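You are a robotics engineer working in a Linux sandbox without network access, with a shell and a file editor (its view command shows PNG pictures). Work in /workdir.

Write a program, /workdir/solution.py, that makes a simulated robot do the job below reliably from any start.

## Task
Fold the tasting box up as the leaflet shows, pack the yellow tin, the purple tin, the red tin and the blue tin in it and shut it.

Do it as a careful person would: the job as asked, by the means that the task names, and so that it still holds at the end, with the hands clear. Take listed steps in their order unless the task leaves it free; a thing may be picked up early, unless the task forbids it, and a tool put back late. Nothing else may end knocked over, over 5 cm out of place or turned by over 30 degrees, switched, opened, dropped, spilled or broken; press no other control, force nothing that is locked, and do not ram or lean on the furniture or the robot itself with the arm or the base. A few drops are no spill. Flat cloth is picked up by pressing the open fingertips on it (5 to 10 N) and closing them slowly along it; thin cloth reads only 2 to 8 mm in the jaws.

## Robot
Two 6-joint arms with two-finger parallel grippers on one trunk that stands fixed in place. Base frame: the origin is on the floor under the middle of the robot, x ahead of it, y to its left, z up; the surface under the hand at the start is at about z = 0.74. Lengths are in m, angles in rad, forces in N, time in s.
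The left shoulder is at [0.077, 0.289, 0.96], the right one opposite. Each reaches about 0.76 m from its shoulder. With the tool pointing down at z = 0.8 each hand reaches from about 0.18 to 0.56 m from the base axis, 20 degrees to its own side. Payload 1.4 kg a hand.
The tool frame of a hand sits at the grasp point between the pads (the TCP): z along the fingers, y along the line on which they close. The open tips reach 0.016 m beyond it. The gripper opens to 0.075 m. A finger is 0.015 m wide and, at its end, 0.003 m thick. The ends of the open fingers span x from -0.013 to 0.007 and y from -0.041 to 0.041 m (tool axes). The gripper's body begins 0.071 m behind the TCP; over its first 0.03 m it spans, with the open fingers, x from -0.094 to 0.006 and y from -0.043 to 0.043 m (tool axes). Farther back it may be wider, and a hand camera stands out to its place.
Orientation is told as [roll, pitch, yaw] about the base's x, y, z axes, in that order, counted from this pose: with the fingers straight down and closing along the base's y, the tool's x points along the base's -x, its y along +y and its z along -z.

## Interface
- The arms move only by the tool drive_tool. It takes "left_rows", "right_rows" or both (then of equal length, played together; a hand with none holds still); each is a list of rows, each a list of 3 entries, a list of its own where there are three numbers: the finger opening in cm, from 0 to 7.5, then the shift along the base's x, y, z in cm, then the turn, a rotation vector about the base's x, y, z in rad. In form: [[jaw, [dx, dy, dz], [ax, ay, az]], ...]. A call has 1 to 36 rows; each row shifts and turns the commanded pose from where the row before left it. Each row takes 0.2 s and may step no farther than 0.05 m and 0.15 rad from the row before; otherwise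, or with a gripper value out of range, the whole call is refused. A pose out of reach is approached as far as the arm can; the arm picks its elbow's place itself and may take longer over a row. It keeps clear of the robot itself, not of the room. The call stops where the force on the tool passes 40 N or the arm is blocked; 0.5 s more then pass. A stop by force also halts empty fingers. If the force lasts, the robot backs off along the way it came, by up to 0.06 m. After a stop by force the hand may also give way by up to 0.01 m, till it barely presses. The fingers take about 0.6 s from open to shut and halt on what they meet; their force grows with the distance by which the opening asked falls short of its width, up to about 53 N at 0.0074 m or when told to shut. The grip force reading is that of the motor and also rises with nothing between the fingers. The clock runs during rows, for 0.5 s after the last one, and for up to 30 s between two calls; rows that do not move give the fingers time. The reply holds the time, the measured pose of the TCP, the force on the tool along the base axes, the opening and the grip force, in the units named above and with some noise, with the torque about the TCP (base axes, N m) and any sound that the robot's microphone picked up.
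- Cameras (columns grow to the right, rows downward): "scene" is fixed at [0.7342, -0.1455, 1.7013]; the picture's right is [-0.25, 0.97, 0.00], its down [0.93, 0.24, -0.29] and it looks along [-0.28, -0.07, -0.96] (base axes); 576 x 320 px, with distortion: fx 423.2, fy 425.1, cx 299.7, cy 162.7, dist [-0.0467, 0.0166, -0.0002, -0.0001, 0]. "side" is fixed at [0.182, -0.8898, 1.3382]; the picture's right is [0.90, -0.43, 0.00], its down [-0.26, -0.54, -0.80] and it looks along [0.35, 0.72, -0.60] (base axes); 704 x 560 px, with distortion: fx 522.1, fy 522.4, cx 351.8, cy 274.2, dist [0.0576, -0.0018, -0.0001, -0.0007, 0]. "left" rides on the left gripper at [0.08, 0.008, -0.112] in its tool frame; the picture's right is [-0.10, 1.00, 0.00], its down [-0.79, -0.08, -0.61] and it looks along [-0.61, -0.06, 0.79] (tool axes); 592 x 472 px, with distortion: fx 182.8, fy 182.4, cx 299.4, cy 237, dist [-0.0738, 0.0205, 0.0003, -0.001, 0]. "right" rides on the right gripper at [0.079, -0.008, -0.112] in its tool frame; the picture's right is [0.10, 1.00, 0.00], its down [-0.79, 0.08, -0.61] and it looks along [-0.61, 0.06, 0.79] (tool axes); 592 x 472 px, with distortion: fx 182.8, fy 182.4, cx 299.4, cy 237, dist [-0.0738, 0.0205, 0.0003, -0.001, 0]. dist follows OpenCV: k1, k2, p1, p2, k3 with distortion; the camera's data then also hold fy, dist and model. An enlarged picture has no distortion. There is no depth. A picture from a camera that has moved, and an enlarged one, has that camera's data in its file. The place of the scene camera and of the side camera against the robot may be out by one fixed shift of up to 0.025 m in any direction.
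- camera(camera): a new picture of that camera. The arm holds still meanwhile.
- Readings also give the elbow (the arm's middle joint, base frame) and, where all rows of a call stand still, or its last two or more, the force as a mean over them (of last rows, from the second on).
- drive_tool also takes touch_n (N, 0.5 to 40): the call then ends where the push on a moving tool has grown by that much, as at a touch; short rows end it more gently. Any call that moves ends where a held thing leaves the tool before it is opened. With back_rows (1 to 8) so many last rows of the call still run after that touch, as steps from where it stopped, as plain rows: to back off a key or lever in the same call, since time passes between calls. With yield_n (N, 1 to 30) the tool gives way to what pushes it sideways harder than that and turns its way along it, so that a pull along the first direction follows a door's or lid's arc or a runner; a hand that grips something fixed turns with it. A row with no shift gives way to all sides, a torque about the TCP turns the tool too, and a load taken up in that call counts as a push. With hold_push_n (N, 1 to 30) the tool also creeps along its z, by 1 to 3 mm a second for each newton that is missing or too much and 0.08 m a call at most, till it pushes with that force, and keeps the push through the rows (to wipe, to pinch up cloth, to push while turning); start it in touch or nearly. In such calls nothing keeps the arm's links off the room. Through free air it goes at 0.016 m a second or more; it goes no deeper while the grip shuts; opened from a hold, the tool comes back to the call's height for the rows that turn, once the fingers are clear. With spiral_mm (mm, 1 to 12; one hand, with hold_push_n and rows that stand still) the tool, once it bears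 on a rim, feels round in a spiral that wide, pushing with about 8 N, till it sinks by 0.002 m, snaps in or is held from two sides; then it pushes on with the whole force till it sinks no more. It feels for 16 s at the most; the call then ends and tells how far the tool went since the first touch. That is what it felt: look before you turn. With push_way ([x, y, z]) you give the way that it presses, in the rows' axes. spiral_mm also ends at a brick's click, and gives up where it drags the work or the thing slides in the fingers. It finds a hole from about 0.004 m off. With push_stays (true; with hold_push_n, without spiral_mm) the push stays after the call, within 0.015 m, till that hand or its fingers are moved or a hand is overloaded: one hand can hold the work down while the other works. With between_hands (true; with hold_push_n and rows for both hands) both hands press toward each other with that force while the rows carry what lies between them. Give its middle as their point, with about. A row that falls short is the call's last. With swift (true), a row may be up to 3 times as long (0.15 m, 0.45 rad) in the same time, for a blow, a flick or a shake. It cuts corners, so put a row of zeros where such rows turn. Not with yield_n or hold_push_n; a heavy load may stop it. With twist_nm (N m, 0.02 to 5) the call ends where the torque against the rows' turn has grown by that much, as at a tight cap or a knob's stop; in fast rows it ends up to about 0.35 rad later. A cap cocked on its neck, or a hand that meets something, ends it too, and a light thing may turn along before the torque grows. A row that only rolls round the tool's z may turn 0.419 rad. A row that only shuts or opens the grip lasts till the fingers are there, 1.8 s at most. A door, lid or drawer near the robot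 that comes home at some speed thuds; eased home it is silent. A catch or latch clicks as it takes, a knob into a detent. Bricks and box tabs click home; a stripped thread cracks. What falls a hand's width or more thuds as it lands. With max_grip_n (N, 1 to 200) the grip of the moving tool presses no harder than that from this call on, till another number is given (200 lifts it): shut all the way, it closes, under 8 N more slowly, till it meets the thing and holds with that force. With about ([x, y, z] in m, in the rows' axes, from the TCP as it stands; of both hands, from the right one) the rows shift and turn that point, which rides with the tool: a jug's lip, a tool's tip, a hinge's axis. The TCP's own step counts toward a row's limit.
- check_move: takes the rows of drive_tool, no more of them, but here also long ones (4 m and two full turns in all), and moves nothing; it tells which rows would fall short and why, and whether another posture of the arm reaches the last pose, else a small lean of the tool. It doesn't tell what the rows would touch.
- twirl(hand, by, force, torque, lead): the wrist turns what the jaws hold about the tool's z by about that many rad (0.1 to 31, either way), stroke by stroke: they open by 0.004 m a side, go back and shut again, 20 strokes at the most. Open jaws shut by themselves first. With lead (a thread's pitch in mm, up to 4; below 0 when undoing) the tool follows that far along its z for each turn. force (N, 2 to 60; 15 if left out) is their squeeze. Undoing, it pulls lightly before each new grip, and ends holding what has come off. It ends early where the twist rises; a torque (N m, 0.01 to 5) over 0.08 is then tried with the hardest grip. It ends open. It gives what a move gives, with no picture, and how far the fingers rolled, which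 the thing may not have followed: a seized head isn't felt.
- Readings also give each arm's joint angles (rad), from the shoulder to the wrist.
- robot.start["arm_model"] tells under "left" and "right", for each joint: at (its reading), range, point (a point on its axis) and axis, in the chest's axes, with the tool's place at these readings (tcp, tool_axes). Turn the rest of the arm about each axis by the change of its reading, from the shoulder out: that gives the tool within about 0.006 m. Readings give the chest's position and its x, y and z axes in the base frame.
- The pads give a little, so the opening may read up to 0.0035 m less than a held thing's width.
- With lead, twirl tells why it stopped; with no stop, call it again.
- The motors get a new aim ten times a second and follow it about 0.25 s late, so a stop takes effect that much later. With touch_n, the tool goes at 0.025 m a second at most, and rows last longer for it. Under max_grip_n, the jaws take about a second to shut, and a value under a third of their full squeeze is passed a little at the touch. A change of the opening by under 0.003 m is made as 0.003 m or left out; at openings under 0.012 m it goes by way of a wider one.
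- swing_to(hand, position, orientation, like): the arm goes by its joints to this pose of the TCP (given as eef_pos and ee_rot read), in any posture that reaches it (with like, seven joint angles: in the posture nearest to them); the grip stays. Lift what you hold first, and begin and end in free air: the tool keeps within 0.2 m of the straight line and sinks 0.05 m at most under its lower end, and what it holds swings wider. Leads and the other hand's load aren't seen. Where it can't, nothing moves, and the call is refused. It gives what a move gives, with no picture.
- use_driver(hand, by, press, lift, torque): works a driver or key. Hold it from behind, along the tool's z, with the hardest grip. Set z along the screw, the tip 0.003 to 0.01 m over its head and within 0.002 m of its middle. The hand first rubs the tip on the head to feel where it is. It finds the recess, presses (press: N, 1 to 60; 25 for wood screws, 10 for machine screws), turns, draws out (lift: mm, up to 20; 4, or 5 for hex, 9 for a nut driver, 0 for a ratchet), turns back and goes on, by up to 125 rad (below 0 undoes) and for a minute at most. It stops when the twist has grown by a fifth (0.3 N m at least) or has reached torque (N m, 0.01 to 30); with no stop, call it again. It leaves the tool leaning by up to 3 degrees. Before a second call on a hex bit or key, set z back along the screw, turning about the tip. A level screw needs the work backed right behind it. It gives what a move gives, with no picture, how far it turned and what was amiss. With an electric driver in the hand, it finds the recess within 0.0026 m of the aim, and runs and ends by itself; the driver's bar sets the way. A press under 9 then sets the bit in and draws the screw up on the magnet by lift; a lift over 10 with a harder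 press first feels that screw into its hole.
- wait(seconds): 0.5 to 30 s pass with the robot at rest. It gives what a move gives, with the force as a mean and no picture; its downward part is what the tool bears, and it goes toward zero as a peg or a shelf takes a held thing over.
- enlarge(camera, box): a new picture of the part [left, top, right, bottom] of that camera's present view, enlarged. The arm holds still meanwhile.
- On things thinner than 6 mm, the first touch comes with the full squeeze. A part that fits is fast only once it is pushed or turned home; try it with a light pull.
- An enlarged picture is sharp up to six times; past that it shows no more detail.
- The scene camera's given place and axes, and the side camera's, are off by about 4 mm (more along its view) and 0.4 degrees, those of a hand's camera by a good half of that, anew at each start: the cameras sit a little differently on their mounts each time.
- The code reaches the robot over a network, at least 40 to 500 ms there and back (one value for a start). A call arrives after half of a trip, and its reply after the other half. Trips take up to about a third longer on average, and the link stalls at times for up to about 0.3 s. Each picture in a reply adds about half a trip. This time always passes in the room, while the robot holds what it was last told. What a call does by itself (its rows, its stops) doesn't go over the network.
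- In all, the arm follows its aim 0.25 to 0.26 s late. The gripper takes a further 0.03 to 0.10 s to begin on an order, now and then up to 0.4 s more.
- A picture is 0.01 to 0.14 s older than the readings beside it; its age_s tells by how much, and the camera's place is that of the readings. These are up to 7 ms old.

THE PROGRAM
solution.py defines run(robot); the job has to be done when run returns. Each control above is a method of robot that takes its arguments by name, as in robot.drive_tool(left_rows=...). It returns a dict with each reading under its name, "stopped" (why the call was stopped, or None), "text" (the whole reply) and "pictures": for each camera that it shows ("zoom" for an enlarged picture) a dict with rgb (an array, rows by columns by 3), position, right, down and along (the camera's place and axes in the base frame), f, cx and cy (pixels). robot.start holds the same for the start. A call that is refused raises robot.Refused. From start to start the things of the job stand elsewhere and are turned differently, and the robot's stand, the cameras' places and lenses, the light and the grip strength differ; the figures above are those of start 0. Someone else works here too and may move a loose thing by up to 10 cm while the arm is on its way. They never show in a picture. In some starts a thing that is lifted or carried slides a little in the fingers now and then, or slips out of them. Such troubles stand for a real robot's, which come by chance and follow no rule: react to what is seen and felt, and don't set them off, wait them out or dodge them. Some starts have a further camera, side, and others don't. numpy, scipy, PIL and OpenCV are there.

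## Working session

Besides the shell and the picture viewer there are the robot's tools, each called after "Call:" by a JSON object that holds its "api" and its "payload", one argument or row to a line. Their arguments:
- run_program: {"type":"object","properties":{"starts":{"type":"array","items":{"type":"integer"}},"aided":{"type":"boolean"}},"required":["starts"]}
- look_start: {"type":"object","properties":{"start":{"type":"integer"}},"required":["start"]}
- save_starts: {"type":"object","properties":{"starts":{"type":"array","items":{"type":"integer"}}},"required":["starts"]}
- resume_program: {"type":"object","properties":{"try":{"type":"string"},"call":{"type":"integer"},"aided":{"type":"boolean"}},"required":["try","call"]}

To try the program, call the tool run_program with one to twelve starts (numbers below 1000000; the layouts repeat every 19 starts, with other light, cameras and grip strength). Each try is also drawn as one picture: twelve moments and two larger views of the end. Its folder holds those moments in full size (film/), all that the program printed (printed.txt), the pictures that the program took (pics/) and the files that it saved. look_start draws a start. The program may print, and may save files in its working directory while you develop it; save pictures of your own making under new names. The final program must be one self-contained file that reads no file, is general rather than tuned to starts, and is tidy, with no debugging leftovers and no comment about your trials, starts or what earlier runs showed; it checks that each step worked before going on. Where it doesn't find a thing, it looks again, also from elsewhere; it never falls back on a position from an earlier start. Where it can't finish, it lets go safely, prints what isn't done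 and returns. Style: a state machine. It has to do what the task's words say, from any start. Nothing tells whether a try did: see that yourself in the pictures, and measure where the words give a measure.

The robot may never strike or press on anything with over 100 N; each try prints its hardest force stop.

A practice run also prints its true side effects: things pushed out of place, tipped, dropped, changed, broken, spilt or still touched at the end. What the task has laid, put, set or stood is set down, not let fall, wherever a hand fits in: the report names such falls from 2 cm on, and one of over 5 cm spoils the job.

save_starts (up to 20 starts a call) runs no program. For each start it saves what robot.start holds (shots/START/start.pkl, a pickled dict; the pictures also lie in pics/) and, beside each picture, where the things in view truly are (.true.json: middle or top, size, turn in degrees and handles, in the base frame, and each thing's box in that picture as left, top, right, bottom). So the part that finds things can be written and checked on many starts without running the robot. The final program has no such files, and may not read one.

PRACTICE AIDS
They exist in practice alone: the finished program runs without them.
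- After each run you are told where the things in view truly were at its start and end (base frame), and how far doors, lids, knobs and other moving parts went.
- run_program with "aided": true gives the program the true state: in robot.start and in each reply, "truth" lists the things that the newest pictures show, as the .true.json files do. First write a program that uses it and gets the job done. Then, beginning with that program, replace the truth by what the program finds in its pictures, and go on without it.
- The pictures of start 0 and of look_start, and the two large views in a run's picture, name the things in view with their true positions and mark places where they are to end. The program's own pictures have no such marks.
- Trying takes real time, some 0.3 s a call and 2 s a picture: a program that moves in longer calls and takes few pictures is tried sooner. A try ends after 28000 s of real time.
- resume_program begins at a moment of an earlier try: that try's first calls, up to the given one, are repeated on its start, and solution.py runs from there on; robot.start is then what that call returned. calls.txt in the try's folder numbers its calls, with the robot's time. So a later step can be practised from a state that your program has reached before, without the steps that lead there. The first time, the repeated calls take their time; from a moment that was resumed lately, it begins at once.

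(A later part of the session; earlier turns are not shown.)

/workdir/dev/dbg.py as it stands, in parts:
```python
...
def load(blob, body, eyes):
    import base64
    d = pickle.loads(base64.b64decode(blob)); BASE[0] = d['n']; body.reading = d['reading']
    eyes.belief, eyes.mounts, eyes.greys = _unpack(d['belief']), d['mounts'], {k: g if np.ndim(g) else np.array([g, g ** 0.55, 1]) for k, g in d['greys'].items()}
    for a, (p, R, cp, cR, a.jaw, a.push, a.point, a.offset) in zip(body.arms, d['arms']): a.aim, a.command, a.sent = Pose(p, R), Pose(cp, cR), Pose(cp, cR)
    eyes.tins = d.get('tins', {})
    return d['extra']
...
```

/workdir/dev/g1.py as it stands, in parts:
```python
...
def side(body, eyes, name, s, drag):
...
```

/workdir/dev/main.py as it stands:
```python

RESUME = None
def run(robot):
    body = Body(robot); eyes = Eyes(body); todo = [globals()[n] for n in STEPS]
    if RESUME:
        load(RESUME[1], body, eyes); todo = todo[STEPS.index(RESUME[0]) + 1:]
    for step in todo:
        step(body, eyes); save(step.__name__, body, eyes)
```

View /workdir/dev/m.png

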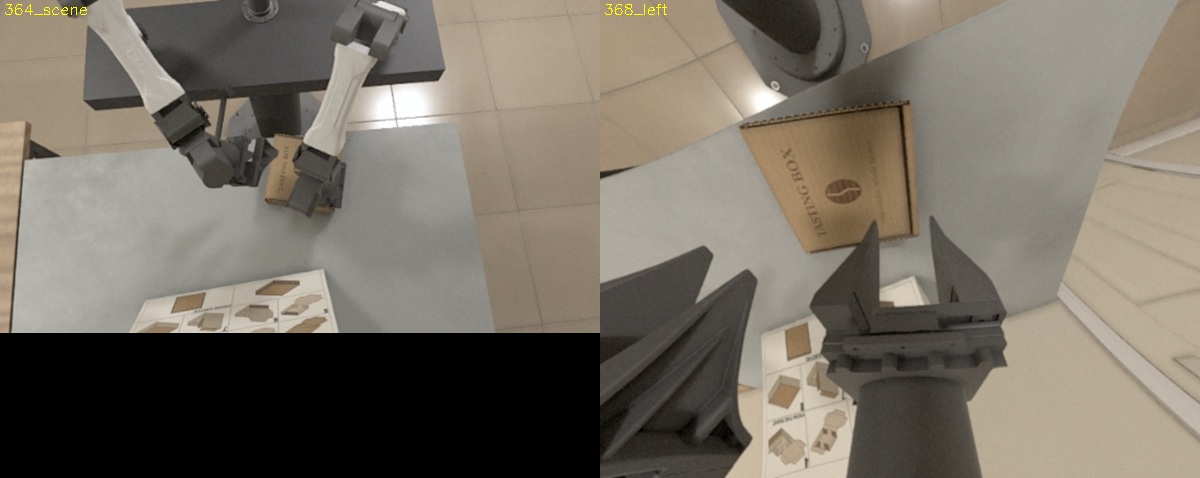

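```bash
cd /workdir && cat dev/top.py dev/t2.py; python3 - <<'E'
import json,glob
for n in range(19):
    th={}
    for f in glob.glob(f'shots/{n}/pics/*.true.json'):
        for t in json.load(open(f))['things']:
            if not t['name'].startswith('tasting box '): th[t['name'],str(t.get('centre'))]=t
    if n==0: print([ (k[0]) for k in th]); print([t for k,t in th.items() if 'leaf' in k[0]])
    print(n,' '.join('%s(%.2f,%.2f%s)'%(k[0].split()[-1][:4],*t['centre'][:2],',%.0f'%t['yaw'] if k[0]!='tin' else '') for k,t in sorted(th.items())), 'side' if glob.glob(f'shots/{n}/pics/*side.png') else '')
E
```

```text
import pickle, json, numpy as np, cv2, glob
def proj(p,P):
    q=P-np.array(p['position']); z=q@np.array(p['along']); x=(q@np.array(p['right']))/z; y=(q@np.array(p['down']))/z
    k=p.get('dist',[0]*5); r2=x*x+y*y; g=1+k[0]*r2+k[1]*r2*r2
    return (p['cx']+p['f']*x*g).astype(np.float32),(p['cy']+p.get('fy',p['f'])*y*g).astype(np.float32)
ims=[]
S=380
for s in range(19):
    d=pickle.load(open(f'shots/{s}/start.pkl','rb'))
    Yg,Xg=np.meshgrid(np.arange(0.55,-0.65,-1/S),np.arange(0.9,0.0,-1/S))
    P=np.stack([Xg,Yg,Xg*0+0.74],-1)
    a=cv2.remap(d['pictures']['scene']['rgb'][:,:,::-1].copy(),*proj(d['pictures']['scene'],P),cv2.INTER_LINEAR)
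    b=cv2.remap(d['pictures']['side']['rgb'][:,:,::-1].copy(),*proj(d['pictures']['side'],P),cv2.INTER_LINEAR)
    im=np.where((a.max(2)<55)[...,None]&(b.max(2)>a.max(2))[...,None],b,a)
    im=(255*(im/255.)**0.7).astype(np.uint8)
    for x in(0.2,0.4,0.6): cv2.line(im,(0,int((0.9-x)*S)),(im.shape[1],int((0.9-x)*S)),(0,200,0),1)
    for y in(-0.3,0,0.3): cv2.line(im,(int((0.55-y)*S),0),(int((0.55-y)*S),im.shape[0]),(0,200,0),1)
    cv2.putText(im,str(s),(5,25),0,0.9,(0,255,255),2); ims.append(im)
ims.append(ims[0]*0)
cv2.imwrite('dev/m.png',np.vstack([np.hstack(ims[i*4:i*4+4]) for i in range(5)]))
exec(open('/workdir/dev/vlib.py').read())
for s in range(19):
    st=pickle.load(open(f'shots/{s}/start.pkl','rb')); T=np.array([t['centre'] for t in things(s) if t['name']=='tin'])
    body=Body(Stub(st)); eyes=Eyes(body); eyes.picture=lambda c:st['pictures'][c]; out=''
    for arm in (None,body.left):
        v=eyes.view(arm); out+=' |'
        for c in TINS:
            p,q=find_tin(v,c)
            if p is None: out+=' '+c[0]+'-'; continue
            e=(p-T)[:,:2]; e=e[np.linalg.norm(e,axis=1).argmin()]*1000; out+=' %s%.1f(%.0f,%.0f)'%(c[0],q,*e)
    print(s,out)
['tasting box', 'tin', 'tin', 'tin', 'tin']
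[]
0 box(0.34,-0.21,164) tin(0.29,0.17) tin(0.38,0.12) tin(0.55,-0.00) tin(0.65,0.10) side
1 box(0.32,-0.21,174) tin(0.28,0.09) tin(0.32,0.16) tin(0.44,0.04) tin(0.48,0.14) side
2 box(0.26,-0.11,168) tin(0.19,0.30) tin(0.20,0.20) tin(0.39,0.15) tin(0.49,0.13) side
3 box(0.31,-0.12,-153) tin(0.22,0.16) tin(0.23,0.28) tin(0.35,0.24) tin(0.44,0.16) side
4 box(0.39,-0.04,-159) tin(0.36,0.29) tin(0.38,0.22) tin(0.47,0.17) tin(0.57,0.10) side
5 box(0.29,-0.15,-161) tin(0.27,0.26) tin(0.34,0.16) tin(0.35,0.29) tin(0.39,0.06) side
6 box(0.49,-0.19,174) tin(0.42,0.18) tin(0.45,0.10) tin(0.54,0.25) tin(0.60,0.09) side
7 box(0.40,-0.07,160) tin(0.40,0.38) tin(0.43,0.21) tin(0.54,0.32) tin(0.63,0.22) side
8 box(0.50,-0.22,164) tin(0.37,0.20) tin(0.38,0.09) tin(0.47,0.05) tin(0.58,0.05) side
9 box(0.40,-0.23,-172) tin(0.26,0.03) tin(0.34,0.04) tin(0.44,0.04) tin(0.52,0.00) side
10 box(0.33,-0.18,-177) tin(0.40,0.10) tin(0.44,0.01) tin(0.48,0.22) tin(0.55,-0.02) side
11 box(0.38,0.04,-145) tin(0.30,0.36) tin(0.37,0.32) tin(0.44,0.39) tin(0.58,0.21) side
12 box(0.38,-0.06,157) tin(0.34,0.32) tin(0.38,0.21) tin(0.52,0.34) tin(0.61,0.31) side
13 box(0.30,-0.12,-177) tin(0.30,0.14) tin(0.36,0.29) tin(0.47,0.27) tin(0.48,0.15) side
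14 box(0.31,-0.06,169) tin(0.24,0.18) tin(0.34,0.19) tin(0.45,0.30) tin(0.49,0.20) side
15 box(0.32,-0.24,170) tin(0.32,0.05) tin(0.41,0.11) tin(0.42,0.22) tin(0.44,-0.00) side
16 box(0.27,0.01,-165) tin(0.20,0.24) tin(0.41,0.24) tin(0.43,0.08) tin(0.45,0.34) side
17 box(0.49,-0.18,142) tin(0.39,0.05) tin(0.41,0.28) tin(0.49,0.13) tin(0.60,0.10) side
18 leaf(0.62,-0.12,-99) box(0.37,-0.15,175) tin(0.27,0.30) tin(0.37,0.11) tin(0.39,0.38) tin(0.55,0.27) side
```

```bash
cd /workdir && ls && wc -l src/*.py dev/h*.py dev/dbg.py dev/main.py && cat src/a_arm.py
```

```text
dev
klog.pkl
log.pkl
pics
runs
shots
solution.py
src
start0
  370 src/a_arm.py
  121 src/b_model.py
   31 src/c_box.py
  424 src/d_see.py
  201 dev/h1.py
   82 dev/h2.py
   27 dev/h3.py
   49 dev/h4.py
  162 dev/h5.py
   79 dev/dbg.py
    8 dev/main.py
 1554 total
"""Folds the tasting box, packs the four tins in it and shuts it."""
import copy
import re

import cv2
import numpy as np
from scipy.optimize import least_squares
from scipy.spatial.transform import Rotation

X, Y, Z = np.eye(3)
MM = 0.001
DEG = np.pi / 180
TABLE = 0.74
DOWN = np.diag([-1.0, 1.0, -1.0])


class Trouble(Exception):
    """A step did not work."""


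def turn(vector):
    return cv2.Rodrigues(np.asarray(vector, float))[0]


def turn_of(matrix):
    return Rotation.from_matrix(matrix).as_rotvec()


def unit(vector):
    return np.asarray(vector, float) / np.linalg.norm(vector)


def heading(angle):
    return np.array([np.cos(angle), np.sin(angle), 0.0])


def wrap(angle):
    return (angle + np.pi) % (2 * np.pi) - np.pi


# ---------------------------------------------------------------- the arms

JOINT_LOW = np.array([-2.58, -1.53, 0.45, -1.535, -1.535, -2.059])
JOINT_HIGH = np.array([2.58, 2.05, 3.054, 1.535, 1.535, 2.059])
JOINT_STIFFNESS = np.array([80.0, 80.0, 80.0, 10.0, 10.0, 10.0])
JOINT_FLEX = np.array([0.0005, 0.0005, 0.0005, 0.009, 0.009, 0.009])
HAND_WEIGHT, HAND_MIDDLE = np.array([0, 0, -9.0]), np.array([-0.04, 0, -0.11])
UPPER_ARM, FOREARM, FOREARM_RISE, WRIST = 0.264, 0.245, 0.06, 0.074
WRIST_TO_TCP = np.array([0.044, 0.0, 0.1663])
TIP = 0.016
OPEN = 0.075
ROW_TIME = 0.2


class Pose:
    """Place p and axes R of a TCP."""

    def __init__(self, p, R):
        self.p, self.R = np.array(p, float), np.array(R, float)

    @staticmethod
    def of_tip(tip, R):
        return Pose(tip - TIP * R[:, 2], R)

    @property
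    def tip(self):
        return self.p + TIP * self.R[:, 2]

    def shifted(self, shift):
        return Pose(self.p + shift, self.R)

    def back(self, length):
        return self.shifted(-length * self.R[:, 2])

    def turned(self, vector, about):
        R = turn(vector)
        return Pose(about + R @ (self.p - about), R @ self.R)

    def toward(self, other, share):
        R = turn(share * turn_of(other.R @ self.R.T)) @ self.R
        return Pose.of_tip(self.tip + share * (other.tip - self.tip), R)

    def distance(self, other):
        return np.linalg.norm(other.p - self.p), np.linalg.norm(turn_of(other.R @ self.R.T))


def tool_axes(closing, pointing=-Z):
    """Axes of a tool whose fingers point one way and close along another."""
    z = unit(pointing)
    y = unit(closing - z * (closing @ z))
    return np.column_stack([np.cross(y, z), y, z])


def hand_balls(side, jaw):
    """Balls (x, y, z, radius; tool axes) that cover a hand."""
    finger = [(4, 13, 1.3, 3), (-3, 13, 1.3, 3), (3, 3, 2.5, 4), (-13, 3, 2.5, 4), (-5, 3, 2.5, 4), (2, -10, 4, 5),
              (-24, -10, 4, 5), (-11, -10, 4, 5), (0, -25, 7, 7), (-18, -25, 7, 7), (-36, -25, 7, 7), (-3, -42, 11, 10),
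              (-27, -42, 11, 10), (-50, -42, 10, 9), (-6, -62, 14, 13), (-32, -62, 14, 13), (-58, -62, 14, 13),
              (-85, -66, 13, 11)]
    balls = [(x, s * (jaw / MM / 2 + y), z, r) for s in (-1, 1) for x, z, y, r in finger]
    balls += [(x, y, -81, 13) for x in (-82, -57, -31, -6) for y in (-34, -17, 0, 17, 34)]
    balls += [(-44, 0, z, 30) for z in (-110, -135, -160, -175)] + [(-82, 0, -100, 16)]
    balls += [(x, 8 * side, -125, 8) for x in (0, 20, 40, 60)] + [(88, 8 * side, -121, 17)]
    return np.array(balls) * MM


def gap_between(first, second):
    apart = np.linalg.norm(first[:, None, :3] - second[None, :, :3], axis=2)
    return (apart - first[:, None, 3] - second[None, :, 3]).min()


def gap_to_trunk(balls):
    outside = np.maximum(np.maximum(balls[:, :3] - [0.14, 0.42, 0.84], [-0.1, -0.42, 0.78] - balls[:, :3]), 0)
    return (np.linalg.norm(outside, axis=1) - balls[:, 3]).min()


class Kinematics:
    """Geometry and springiness of one arm; side is 1 for the left and -1 for the right."""

    def __init__(self, side):
        self.side = side
        self.root = np.array([0.06, 0.3 * side, 0.96])

    def joints(self, pose):
        """Joint angles that reach a pose, or None."""
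        wrist = pose.p - pose.R @ WRIST_TO_TCP - self.root
        swing = np.arctan2(wrist[1], wrist[0])
        axes = turn(-swing * Z) @ pose.R
        lean = np.arcsin(np.clip(axes[1, 2], -1, 1))
        pitch = (np.arctan2(-axes[2, 2], axes[0, 2]) + np.pi / 2) % (2 * np.pi) - np.pi / 2
        x = (turn(pitch * Y) @ turn(lean * Z)).T @ axes[:, 0]
        out = np.hypot(wrist[0], wrist[1]) - 0.02 - WRIST * np.cos(pitch)
        up = wrist[2] + WRIST * np.sin(pitch)
        lower, span = np.hypot(FOREARM, FOREARM_RISE), np.hypot(out, up)
        at_shoulder = (UPPER_ARM ** 2 + span ** 2 - lower ** 2) / (2 * UPPER_ARM * span)
        at_elbow = (UPPER_ARM ** 2 + lower ** 2 - span ** 2) / (2 * UPPER_ARM * lower)
        if max(abs(at_shoulder), abs(at_elbow)) > 1:
            return None
        shoulder = np.arctan2(out, up) - np.arccos(at_shoulder)
        elbow = np.arccos(-at_elbow) + np.arctan2(FOREARM_RISE, FOREARM)
        return np.array([swing, shoulder, elbow, pitch - shoulder - elbow + np.pi / 2, lean, np.arctan2(x[1], -x[2])])

    def links(self, q):
        """A point on each joint and the axes of the link beyond it."""
        offsets = [self.root, 0.02 * X, UPPER_ARM * Z, np.array([FOREARM, 0, FOREARM_RISE]), WRIST * X, 0 * X]
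        turns = [q[0] * Z, q[1] * Y, (q[2] - np.pi / 2) * Y, q[3] * Y, q[4] * Z, q[5] * X]
        p, R, out = np.zeros(3), np.eye(3), []
        for offset, vector in zip(offsets, turns):
            p, R = p + R @ offset, R @ turn(vector)
            out.append((p, R))
        return out

    def pose(self, q):
        p, R = self.links(q)[-1]
        R = np.column_stack([-R[:, 2], R[:, 1], R[:, 0]])
        return Pose(p + R @ WRIST_TO_TCP, R)

    def margin(self, pose):
        """How far (rad) the nearest joint is from its stop at a pose; negative out of reach."""
        q = self.joints(pose)
        return -1.0 if q is None else min((q - JOINT_LOW).min(), (JOINT_HIGH - q).min())

    def eased(self, pose):
        """The pose, with the hand leaned about its tip toward the shoulder as far as is needed to reach it."""
        axis = unit(np.cross(pose.tip - self.root, Z))
        leaned = [pose.turned(angle * axis, pose.tip) for angle in np.arange(0, 45, 3) * DEG]
        margins = np.array([self.margin(each) for each in leaned])
        return leaned[np.argmax(margins >= min(0.1, margins.max() - 0.02))]

    def rates(self, q, at):
        """How a point that rides on the hand moves (3 rows) and how the hand turns (3 rows) with each joint."""
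        axes = [(p, R[:, axis]) for (p, R), axis in zip(self.links(q), (2, 1, 1, 1, 2, 0))]
        points, ways = np.array(axes).transpose(1, 0, 2)
        return np.vstack([np.cross(ways, at - points).T, ways.T])

    def torques(self, q, pose, force, point):
        return force @ self.rates(q, pose.p + pose.R @ point)[:3]

    def balls(self, pose, jaw):
        """Balls (base frame) that cover the hand and the forearm."""
        hand = hand_balls(self.side, jaw)
        hand[:, :3] = pose.p + hand[:, :3] @ pose.R.T
        q = self.joints(pose)
        if q is None:
            return hand
        (elbow, A), (bend, B), (wrist, _) = self.links(q)[2:5]
        points = [wrist + B @ (0.06 * Z), wrist + B @ (0.03 * Z), bend + B @ [0.035, 0, 0.04], bend + 0.015 * B[:, 1],
                  bend - 0.015 * B[:, 1], elbow]
        points += [bend + t * (elbow + A @ [0.03, 0, 0.06] - bend) for t in np.linspace(0.15, 1, 6)]
        points += [elbow + t * (self.root - elbow) for t in (0.2, 0.4, 0.6, 0.8, 1.0)] + [self.root - 0.05 * Z, self.root - 0.1 * Z]
        return np.vstack([hand, np.c_[points, np.full(len(points), 0.036)]])


class Arm(Kinematics):
    """One arm: moves are queued with to(), by(), swing() and stay(), and played by go().

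    Its poses are true ones: offset holds by how much the joints stand off their readings.
    """

    def __init__(self, body, name, side):
        super().__init__(side)
        self.body, self.name = body, name
        self.steps, self.offset = [], np.zeros(6)
        self.jaw = min(OPEN, self.gap)
        self.give_up()

    @property
    def read(self):
        reading = self.body.reading
        tilt = Rotation.from_euler("xyz", reading[self.name + "_ee_rot"]).as_matrix()
        return Pose(reading[self.name + "_eef_pos"], tilt @ DOWN)

    @property
    def now(self):
        pose = self.read
        q = self.joints(pose)
        if q is None:
            return pose
        load = self.torques(q, pose, HAND_WEIGHT, HAND_MIDDLE) - self.torques(q, pose, self.push, self.point)
        return self.pose(q + self.offset + JOINT_FLEX * load)

    @property
    def gap(self):
        return self.body.reading[self.name + "_finger_gap"]

    @property
    def grip(self):
        return self.body.reading[self.name + "_grip_force"]

    @property
    def force(self):
        return np.array(self.body.reading[self.name + "_wrist_force"])

    def give_up(self):
        """After a stop the robot aims at where it is."""
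        self.push, self.point = np.zeros(3), TIP * Z
        self.aim, self.command, self.sent, self.steps = self.now, self.read, self.read, []

    def correct(self, offset):
        q = self.joints(self.aim)
        if q is not None:
            self.aim = self.pose(q + offset - self.offset)
        self.offset = offset

    def loaded(self, aim, push, point):
        """What to command so that the soft arm stands at aim and pushes as asked at a point of the tool."""
        q = self.joints(aim)
        if q is None:
            raise Trouble("the %s arm cannot reach there" % self.name)
        load = self.torques(q, aim, push, point)
        sag = JOINT_FLEX * (self.torques(q, aim, HAND_WEIGHT, HAND_MIDDLE) - load)
        return self.pose(np.clip(q - self.offset - sag + load / JOINT_STIFFNESS, JOINT_LOW - [0, 0, 0.15, 0, 0, 0], JOINT_HIGH))

    def queue(self, aim, jaw, push, point):
        self.command = self.loaded(aim, push, point)
        self.aim, self.jaw, self.push, self.point = aim, jaw, push, point
        self.steps.append((self.command, jaw))

    def to(self, aim=None, jaw=None, speed=0.12, spin=0.6, push=None, point=None, rows=1):
        """Goes straight to aim, while the push (N, at a point of the tool) changes evenly to the one given."""
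        start, old_push, old_point = self.aim, self.push, self.point
        aim = start if aim is None else aim
        jaw = self.jaw if jaw is None else jaw
        push = old_push if push is None else push + np.zeros(3)
        point = old_point if point is None else point
        length, angle = start.distance(aim)
        time = max(length / speed, angle / spin, np.linalg.norm(push - old_push) / 30)
        count = max(rows, int(np.ceil(time / ROW_TIME - 1e-6)))
        for t in np.arange(1, count + 1) / count:
            self.queue(start.toward(aim, t), jaw, old_push + t * (push - old_push), old_point + t * (point - old_point))
        return self

    def by(self, shift, **how):
        return self.to(self.aim.shifted(shift), **how)

    def rise(self, height, **how):
        return self.to(self.eased(self.aim.shifted(height * Z)), **how)

    def stay(self, seconds, jaw=None):
        return self.to(jaw=jaw, rows=int(round(seconds / ROW_TIME)))

    def insist(self, way, most):
        """Pushes harder along a way, up to most (N), by as much as the tool lags along it; gives that lag."""
        lag = (self.aim.tip - self.now.tip) @ way
        rates = way @ self.rates(self.joints(self.aim), self.aim.tip)[:3]
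        more = np.clip(lag / np.sum(rates ** 2 * (1 / JOINT_STIFFNESS + JOINT_FLEX)), -self.push @ way, most - self.push @ way)
        self.to(push=self.push + more * way, rows=2)
        return lag

    def shortfall(self, most):
        """The further push (N, this much at most) that would take the soft arm's tip to where it aims."""
        rates = self.rates(self.joints(self.aim), self.aim.tip)[:3]
        more = np.linalg.solve(rates * (1 / JOINT_STIFFNESS + JOINT_FLEX) @ rates.T, self.aim.tip - self.now.tip)
        return more * min(1, most / (np.linalg.norm(more) + 1e-9))

    def room(self, poses, jaw=0.0):
        """How freely the arm takes these poses: below 0 not at all, from 1 on with ease."""
        other = self.body.other(self)
        others, least = other.balls(other.aim, other.jaw), np.inf
        for pose in poses:
            balls = self.balls(pose, jaw)
            hand, shoulder = balls[:-17], balls[-5:]
            least = min(least, (self.margin(pose) - 0.02) / 0.2, (gap_to_trunk(hand) - 0.026) / 0.02,
                        (gap_between(hand, shoulder) - 0.045) / 0.02, (gap_between(balls, others) - 0.012) / 0.02)
        return least

    def joint_path(self, start, aim):
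        first, last = self.joints(start), self.joints(aim)
        if first is None or last is None:
            raise Trouble("the %s arm cannot reach there" % self.name)
        count = int(np.abs(last - first).max() / 0.1) + 1
        return [self.pose(first + t * (last - first)) for t in np.arange(1, count + 1) / count]

    def swing(self, aim, jaw=None):
        """Goes to aim by the joints."""
        for pose in self.joint_path(self.aim, aim):
            self.queue(pose, self.jaw if jaw is None else jaw, np.zeros(3), self.point)
        return self

    def go(self, **options):
        self.body.go(**options)


class Body:
    """The robot with its two arms and its newest reading."""

    def __init__(self, robot):
        self.robot, self.reading, self.heard = robot, robot.start, []
        self.left, self.right = self.arms = Arm(self, "left", 1), Arm(self, "right", -1)

    def other(self, arm):
        return self.left if arm is self.right else self.right

    def send(self, tracks, first, options):
        """Plays as many steps from the first on as one call holds; gives the step that each row belongs to."""
        rows, owners = {arm: [] for arm in tracks}, []
        for index in range(first, len(next(iter(tracks.values())))):
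            sizes = np.array([arm.sent.distance(track[index][0]) for arm, track in tracks.items()])
            parts = int((sizes / [0.048, 0.145]).max()) + 1
            if len(owners) + parts > 36:
                break
            for arm, track in tracks.items():
                command, jaw = track[index]
                shift, vector = (command.p - arm.sent.p) * 100 / parts, turn_of(command.R @ arm.sent.R.T) / parts
                rows[arm] += [[float(np.clip(jaw, 0, OPEN) * 100), shift.tolist(), vector.tolist()]] * parts
                arm.sent = command
            owners += [index] * parts
        self.reading = self.robot.drive_tool(**{arm.name + "_rows": each for arm, each in rows.items()}, **options)
        self.heard += re.findall(r"heard: (.*)", self.reading["text"])
        return owners

    def go(self, carrying=False, **options):
        """Plays the queued steps of both arms. Card that slides between the pads stops a call; then it goes on."""
        count = max(len(arm.steps) for arm in self.arms)
        tracks = {arm: arm.steps + [(arm.command, arm.jaw)] * (count - len(arm.steps)) for arm in self.arms}
        moving, done, slips = [arm for arm in self.arms if arm.steps], 0, 0
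        self.left.steps, self.right.steps = [], []
        while done < count:
            owners = self.send({arm: tracks[arm] for arm in moving}, done, options)
            stop, done, options = self.reading["stopped"], owners[-1] + 1, {}
            if stop and "left the tool" in stop and not carrying and slips < 4:
                row = re.search(r"row (\d+)", stop)
                done = owners[min(int(row[1]), len(owners)) - 1] if row else owners[-1]
                moving, slips = self.arms, slips + 1
                for arm in self.arms:
                    arm.sent = arm.read
            elif stop or "out of reach" in self.reading["text"]:
                for arm in self.arms if stop else moving:
                    arm.give_up()
                raise Trouble(stop or "a pose was out of reach")
```

```bash
cd /workdir && cat src/b_model.py src/c_box.py
```

```text
# ---------------------------------------------------------------- the box

CARD = 3 * MM


def mirrored(half):
    return half + [(u, -v) for u, v in reversed(half)]


def blank_panels():
    """name: (parent, a point of its crease, the way it points when flat, outline), in mm on the flat blank."""
    panels = {
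        "base": (None, (0, 0), (1, 0), mirrored([(81.5, 81.5), (-81.5, 81.5)])),
        "front wall": ("base", (81.5, 0), (1, 0), mirrored([(131.5, 83), (81.5, 83)])),
        "wall top": ("front wall", (131.5, 0), (1, 0), mirrored([(138.5, 78.5), (131.5, 78.5)])),
        "inner wall": ("wall top", (138.5, 0), (1, 0), mirrored([(186.5, 75.7), (138.5, 78.5)])),
        "back wall": ("base", (-81.5, 0), (-1, 0), mirrored([(-81.5, 81.5), (-131.5, 81.5)])),
        "lid": ("back wall", (-131.5, 0), (-1, 0), mirrored([(-131.5, 77.5), (-284.5, 77.5)])),
        "tuck": ("lid", (-284.5, 0), (-1, 0), mirrored([(-284.5, 72), (-327.3, 61)])),
    }
    for hand, s in (("right ", 1), ("left ", -1)):
        for name, parent, (u, v), (du, dv), outline in [
            ("side", "base", (0, 81.5), (0, 1), [(78.2, 81.5), (78.2, 131.5), (-78.3, 131.5), (-78.3, 81.5)]),
            ("front ear", hand + "side", (78.2, 106), (1, 0), [(138, 84.3), (138, 119), (118.5, 129.3), (78.2, 129.3), (78.2, 84.3)]),
            ("back ear", hand + "side", (-78.3, 106), (-1, 0),
             [(-78.3, 84.3), (-78.3, 129.5), (-115, 129.5), (-135.5, 119.5), (-135.5, 84.3)]),
            ("wing", "lid", (-222, 77.5), (0, 1),
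             [(-138, 77.5), (-140.7, 86.3), (-147, 95.5), (-157, 104.6), (-170, 112.8), (-184, 119), (-262.5, 119), (-278, 77.5)]),
            ("tab", "inner wall", (186.5, 44), (1, 0), [(189.3, 26.7), (189.3, 61.7), (186.5, 61.7), (186.5, 26.7)]),
        ]:
            panels[hand + name] = (parent, (u, s * v), (du, s * dv), [(a, s * b) for a, b in outline[::s]])
    return panels


class Panel:
    """A convex piece of the blank, with points along its rim."""

    def __init__(self, name, parent, crease, out, outline):
        self.name, self.parent = name, parent
        self.crease, self.out = np.array([*crease, 1.5]) * MM, np.array([*out, 0.0])
        self.corners = np.c_[outline, np.full(len(outline), 1.5)] * MM
        edges = np.roll(self.corners, -1, axis=0) - self.corners
        lengths = np.linalg.norm(edges, axis=1)
        self.normals = np.cross(edges / lengths[:, None], Z)
        self.limits = np.sum(self.normals * self.corners, axis=1)
        counts = (lengths / (5 * MM)).astype(int)
        self.rim = np.vstack([c + np.outer((np.arange(n) + 0.5) / max(n, 1), e) for c, e, n in zip(self.corners, edges, counts)])
        self.rim_normals = np.repeat(self.normals, counts, axis=0)


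PANELS = [Panel(name, *data) for name, data in blank_panels().items()]
PANEL = {panel.name: panel for panel in PANELS}
NAMES = list(PANEL)


def carried_by(name):
    """A panel and all that hangs on it."""
    names = [name]
    for panel in PANELS:
        if panel.parent in names:
            names.append(panel.name)
    return names


CARRIES = np.array([[other in carried_by(name) and name != "base" for other in NAMES] for name in NAMES])


class Box:
    """Where the box lies and how it is folded; u points to its front wall, v to its right side."""

    def __init__(self, x, y, yaw, folds=None):
        self.centre, self.yaw = np.array([x, y, TABLE]), yaw
        self.u, self.v = heading(yaw), heading(yaw + np.pi / 2)
        self.folds = {panel.name: 0.0 for panel in PANELS} | (folds or {})

    def at(self, u, v, z=0.0):
        """The point with these box coordinates (mm)."""
        return self.centre + (u * self.u + v * self.v + z * Z) * MM

    def place(self, x, y, yaw):
        return Box(x, y, yaw, self.folds)

    def folded(self, folds):
        return Box(*self.centre[:2], self.yaw, self.folds | folds)

    def frames(self):
        """For each panel (R, t) that takes points of the flat blank to the base frame."""
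        frames = {None: (np.column_stack([self.u, self.v, Z]), self.centre)}
        for panel in PANELS:
            R, t = frames[panel.parent]
            fold = turn(self.folds[panel.name] * np.cross(panel.out, Z))
            frames[panel.name] = (R @ fold, t + R @ (panel.crease - fold @ panel.crease))
        return frames

    def point(self, name, u, v, z=1.5):
        """Where a point of a panel (mm on the flat blank) is now."""
        R, t = self.frames()[name]
        return R @ np.array([u, v, z]) * MM + t

    def hit(self, eye, points):
        """How far along the way from eye to each of the points (1 is at the point) the card is met first."""
        first, frames = np.full(len(points), np.inf), self.frames()
        for panel in PANELS:
            R, t = frames[panel.name]
            start, ways = (eye - t) @ R, (points - eye) @ R
            share = (1.5 * MM - start[2]) / np.where(np.abs(ways[:, 2]) < 1e-9, 1e-9, ways[:, 2])
            inside = ((start + share[:, None] * ways) @ panel.normals.T < panel.limits + 0.8 * MM).all(axis=1)
            first = np.where(inside & (share > 0), np.minimum(first, share), first)
        return first

    def gap(self, balls, names=NAMES):
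        """The least distance between these balls and the named panels."""
        frames, least = self.frames(), np.inf
        for name in names:
            R, t = frames[name]
            local = (balls[:, :3] - t) @ R
            beside = np.maximum((local @ PANEL[name].normals.T - PANEL[name].limits).max(axis=1), 0)
            least = min(least, (np.hypot(beside, local[:, 2] - CARD / 2) - CARD / 2 - balls[:, 3]).min())
        return least


class Crease:
    """A crease that lies on the table, as a hand straddles it: one finger inside it, the other beyond its flap."""

    def __init__(self, place, out, length, flip):
        self.place, self.out, self.length, self.flip = place, out, length, flip
        self.axis = np.cross(out, Z)

    def pose(self, inside, height, roll, gap):
        """The inner fingertip stands inside the crease by inside; roll lifts the outer finger."""
        R = turn(roll * self.axis) @ tool_axes(self.flip * self.out)
        return Pose.of_tip(self.place - inside * self.out + height * Z + R[:, 1] * self.flip * gap / 2, R)

    def read(self, pose, gap):
        tip = pose.tip - pose.R[:, 1] * self.flip * gap / 2 - self.place
        return -tip @ self.out, tip[2], np.arcsin(pose.R[2, 1] * self.flip)

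    def finger(self, gap, share=1.0):
        """The inner fingertip in tool axes, or a point that share of the way from the middle to it."""
        return np.array([0, -self.flip * share * gap / 2, TIP])

    def hold(self, depth, gap, roll):
        """The pose with the flap's edge this deep on the outer pad and the inner fingertip on its face, and its angle."""
        span = np.hypot(gap, depth)
        angle = roll + np.arctan2(depth, gap) + np.arcsin(min(1, CARD / span))
        up = self.length - np.sqrt(max(0, span ** 2 - CARD ** 2))
        if up < 0:
            return self.pose(-up, CARD, roll, gap), angle
        inside, height = CARD / 2 * np.sin(angle) - up * np.cos(angle), CARD / 2 * (1 + np.cos(angle)) + up * np.sin(angle)
        return self.pose(inside, max(CARD, height), roll, gap), angle
```

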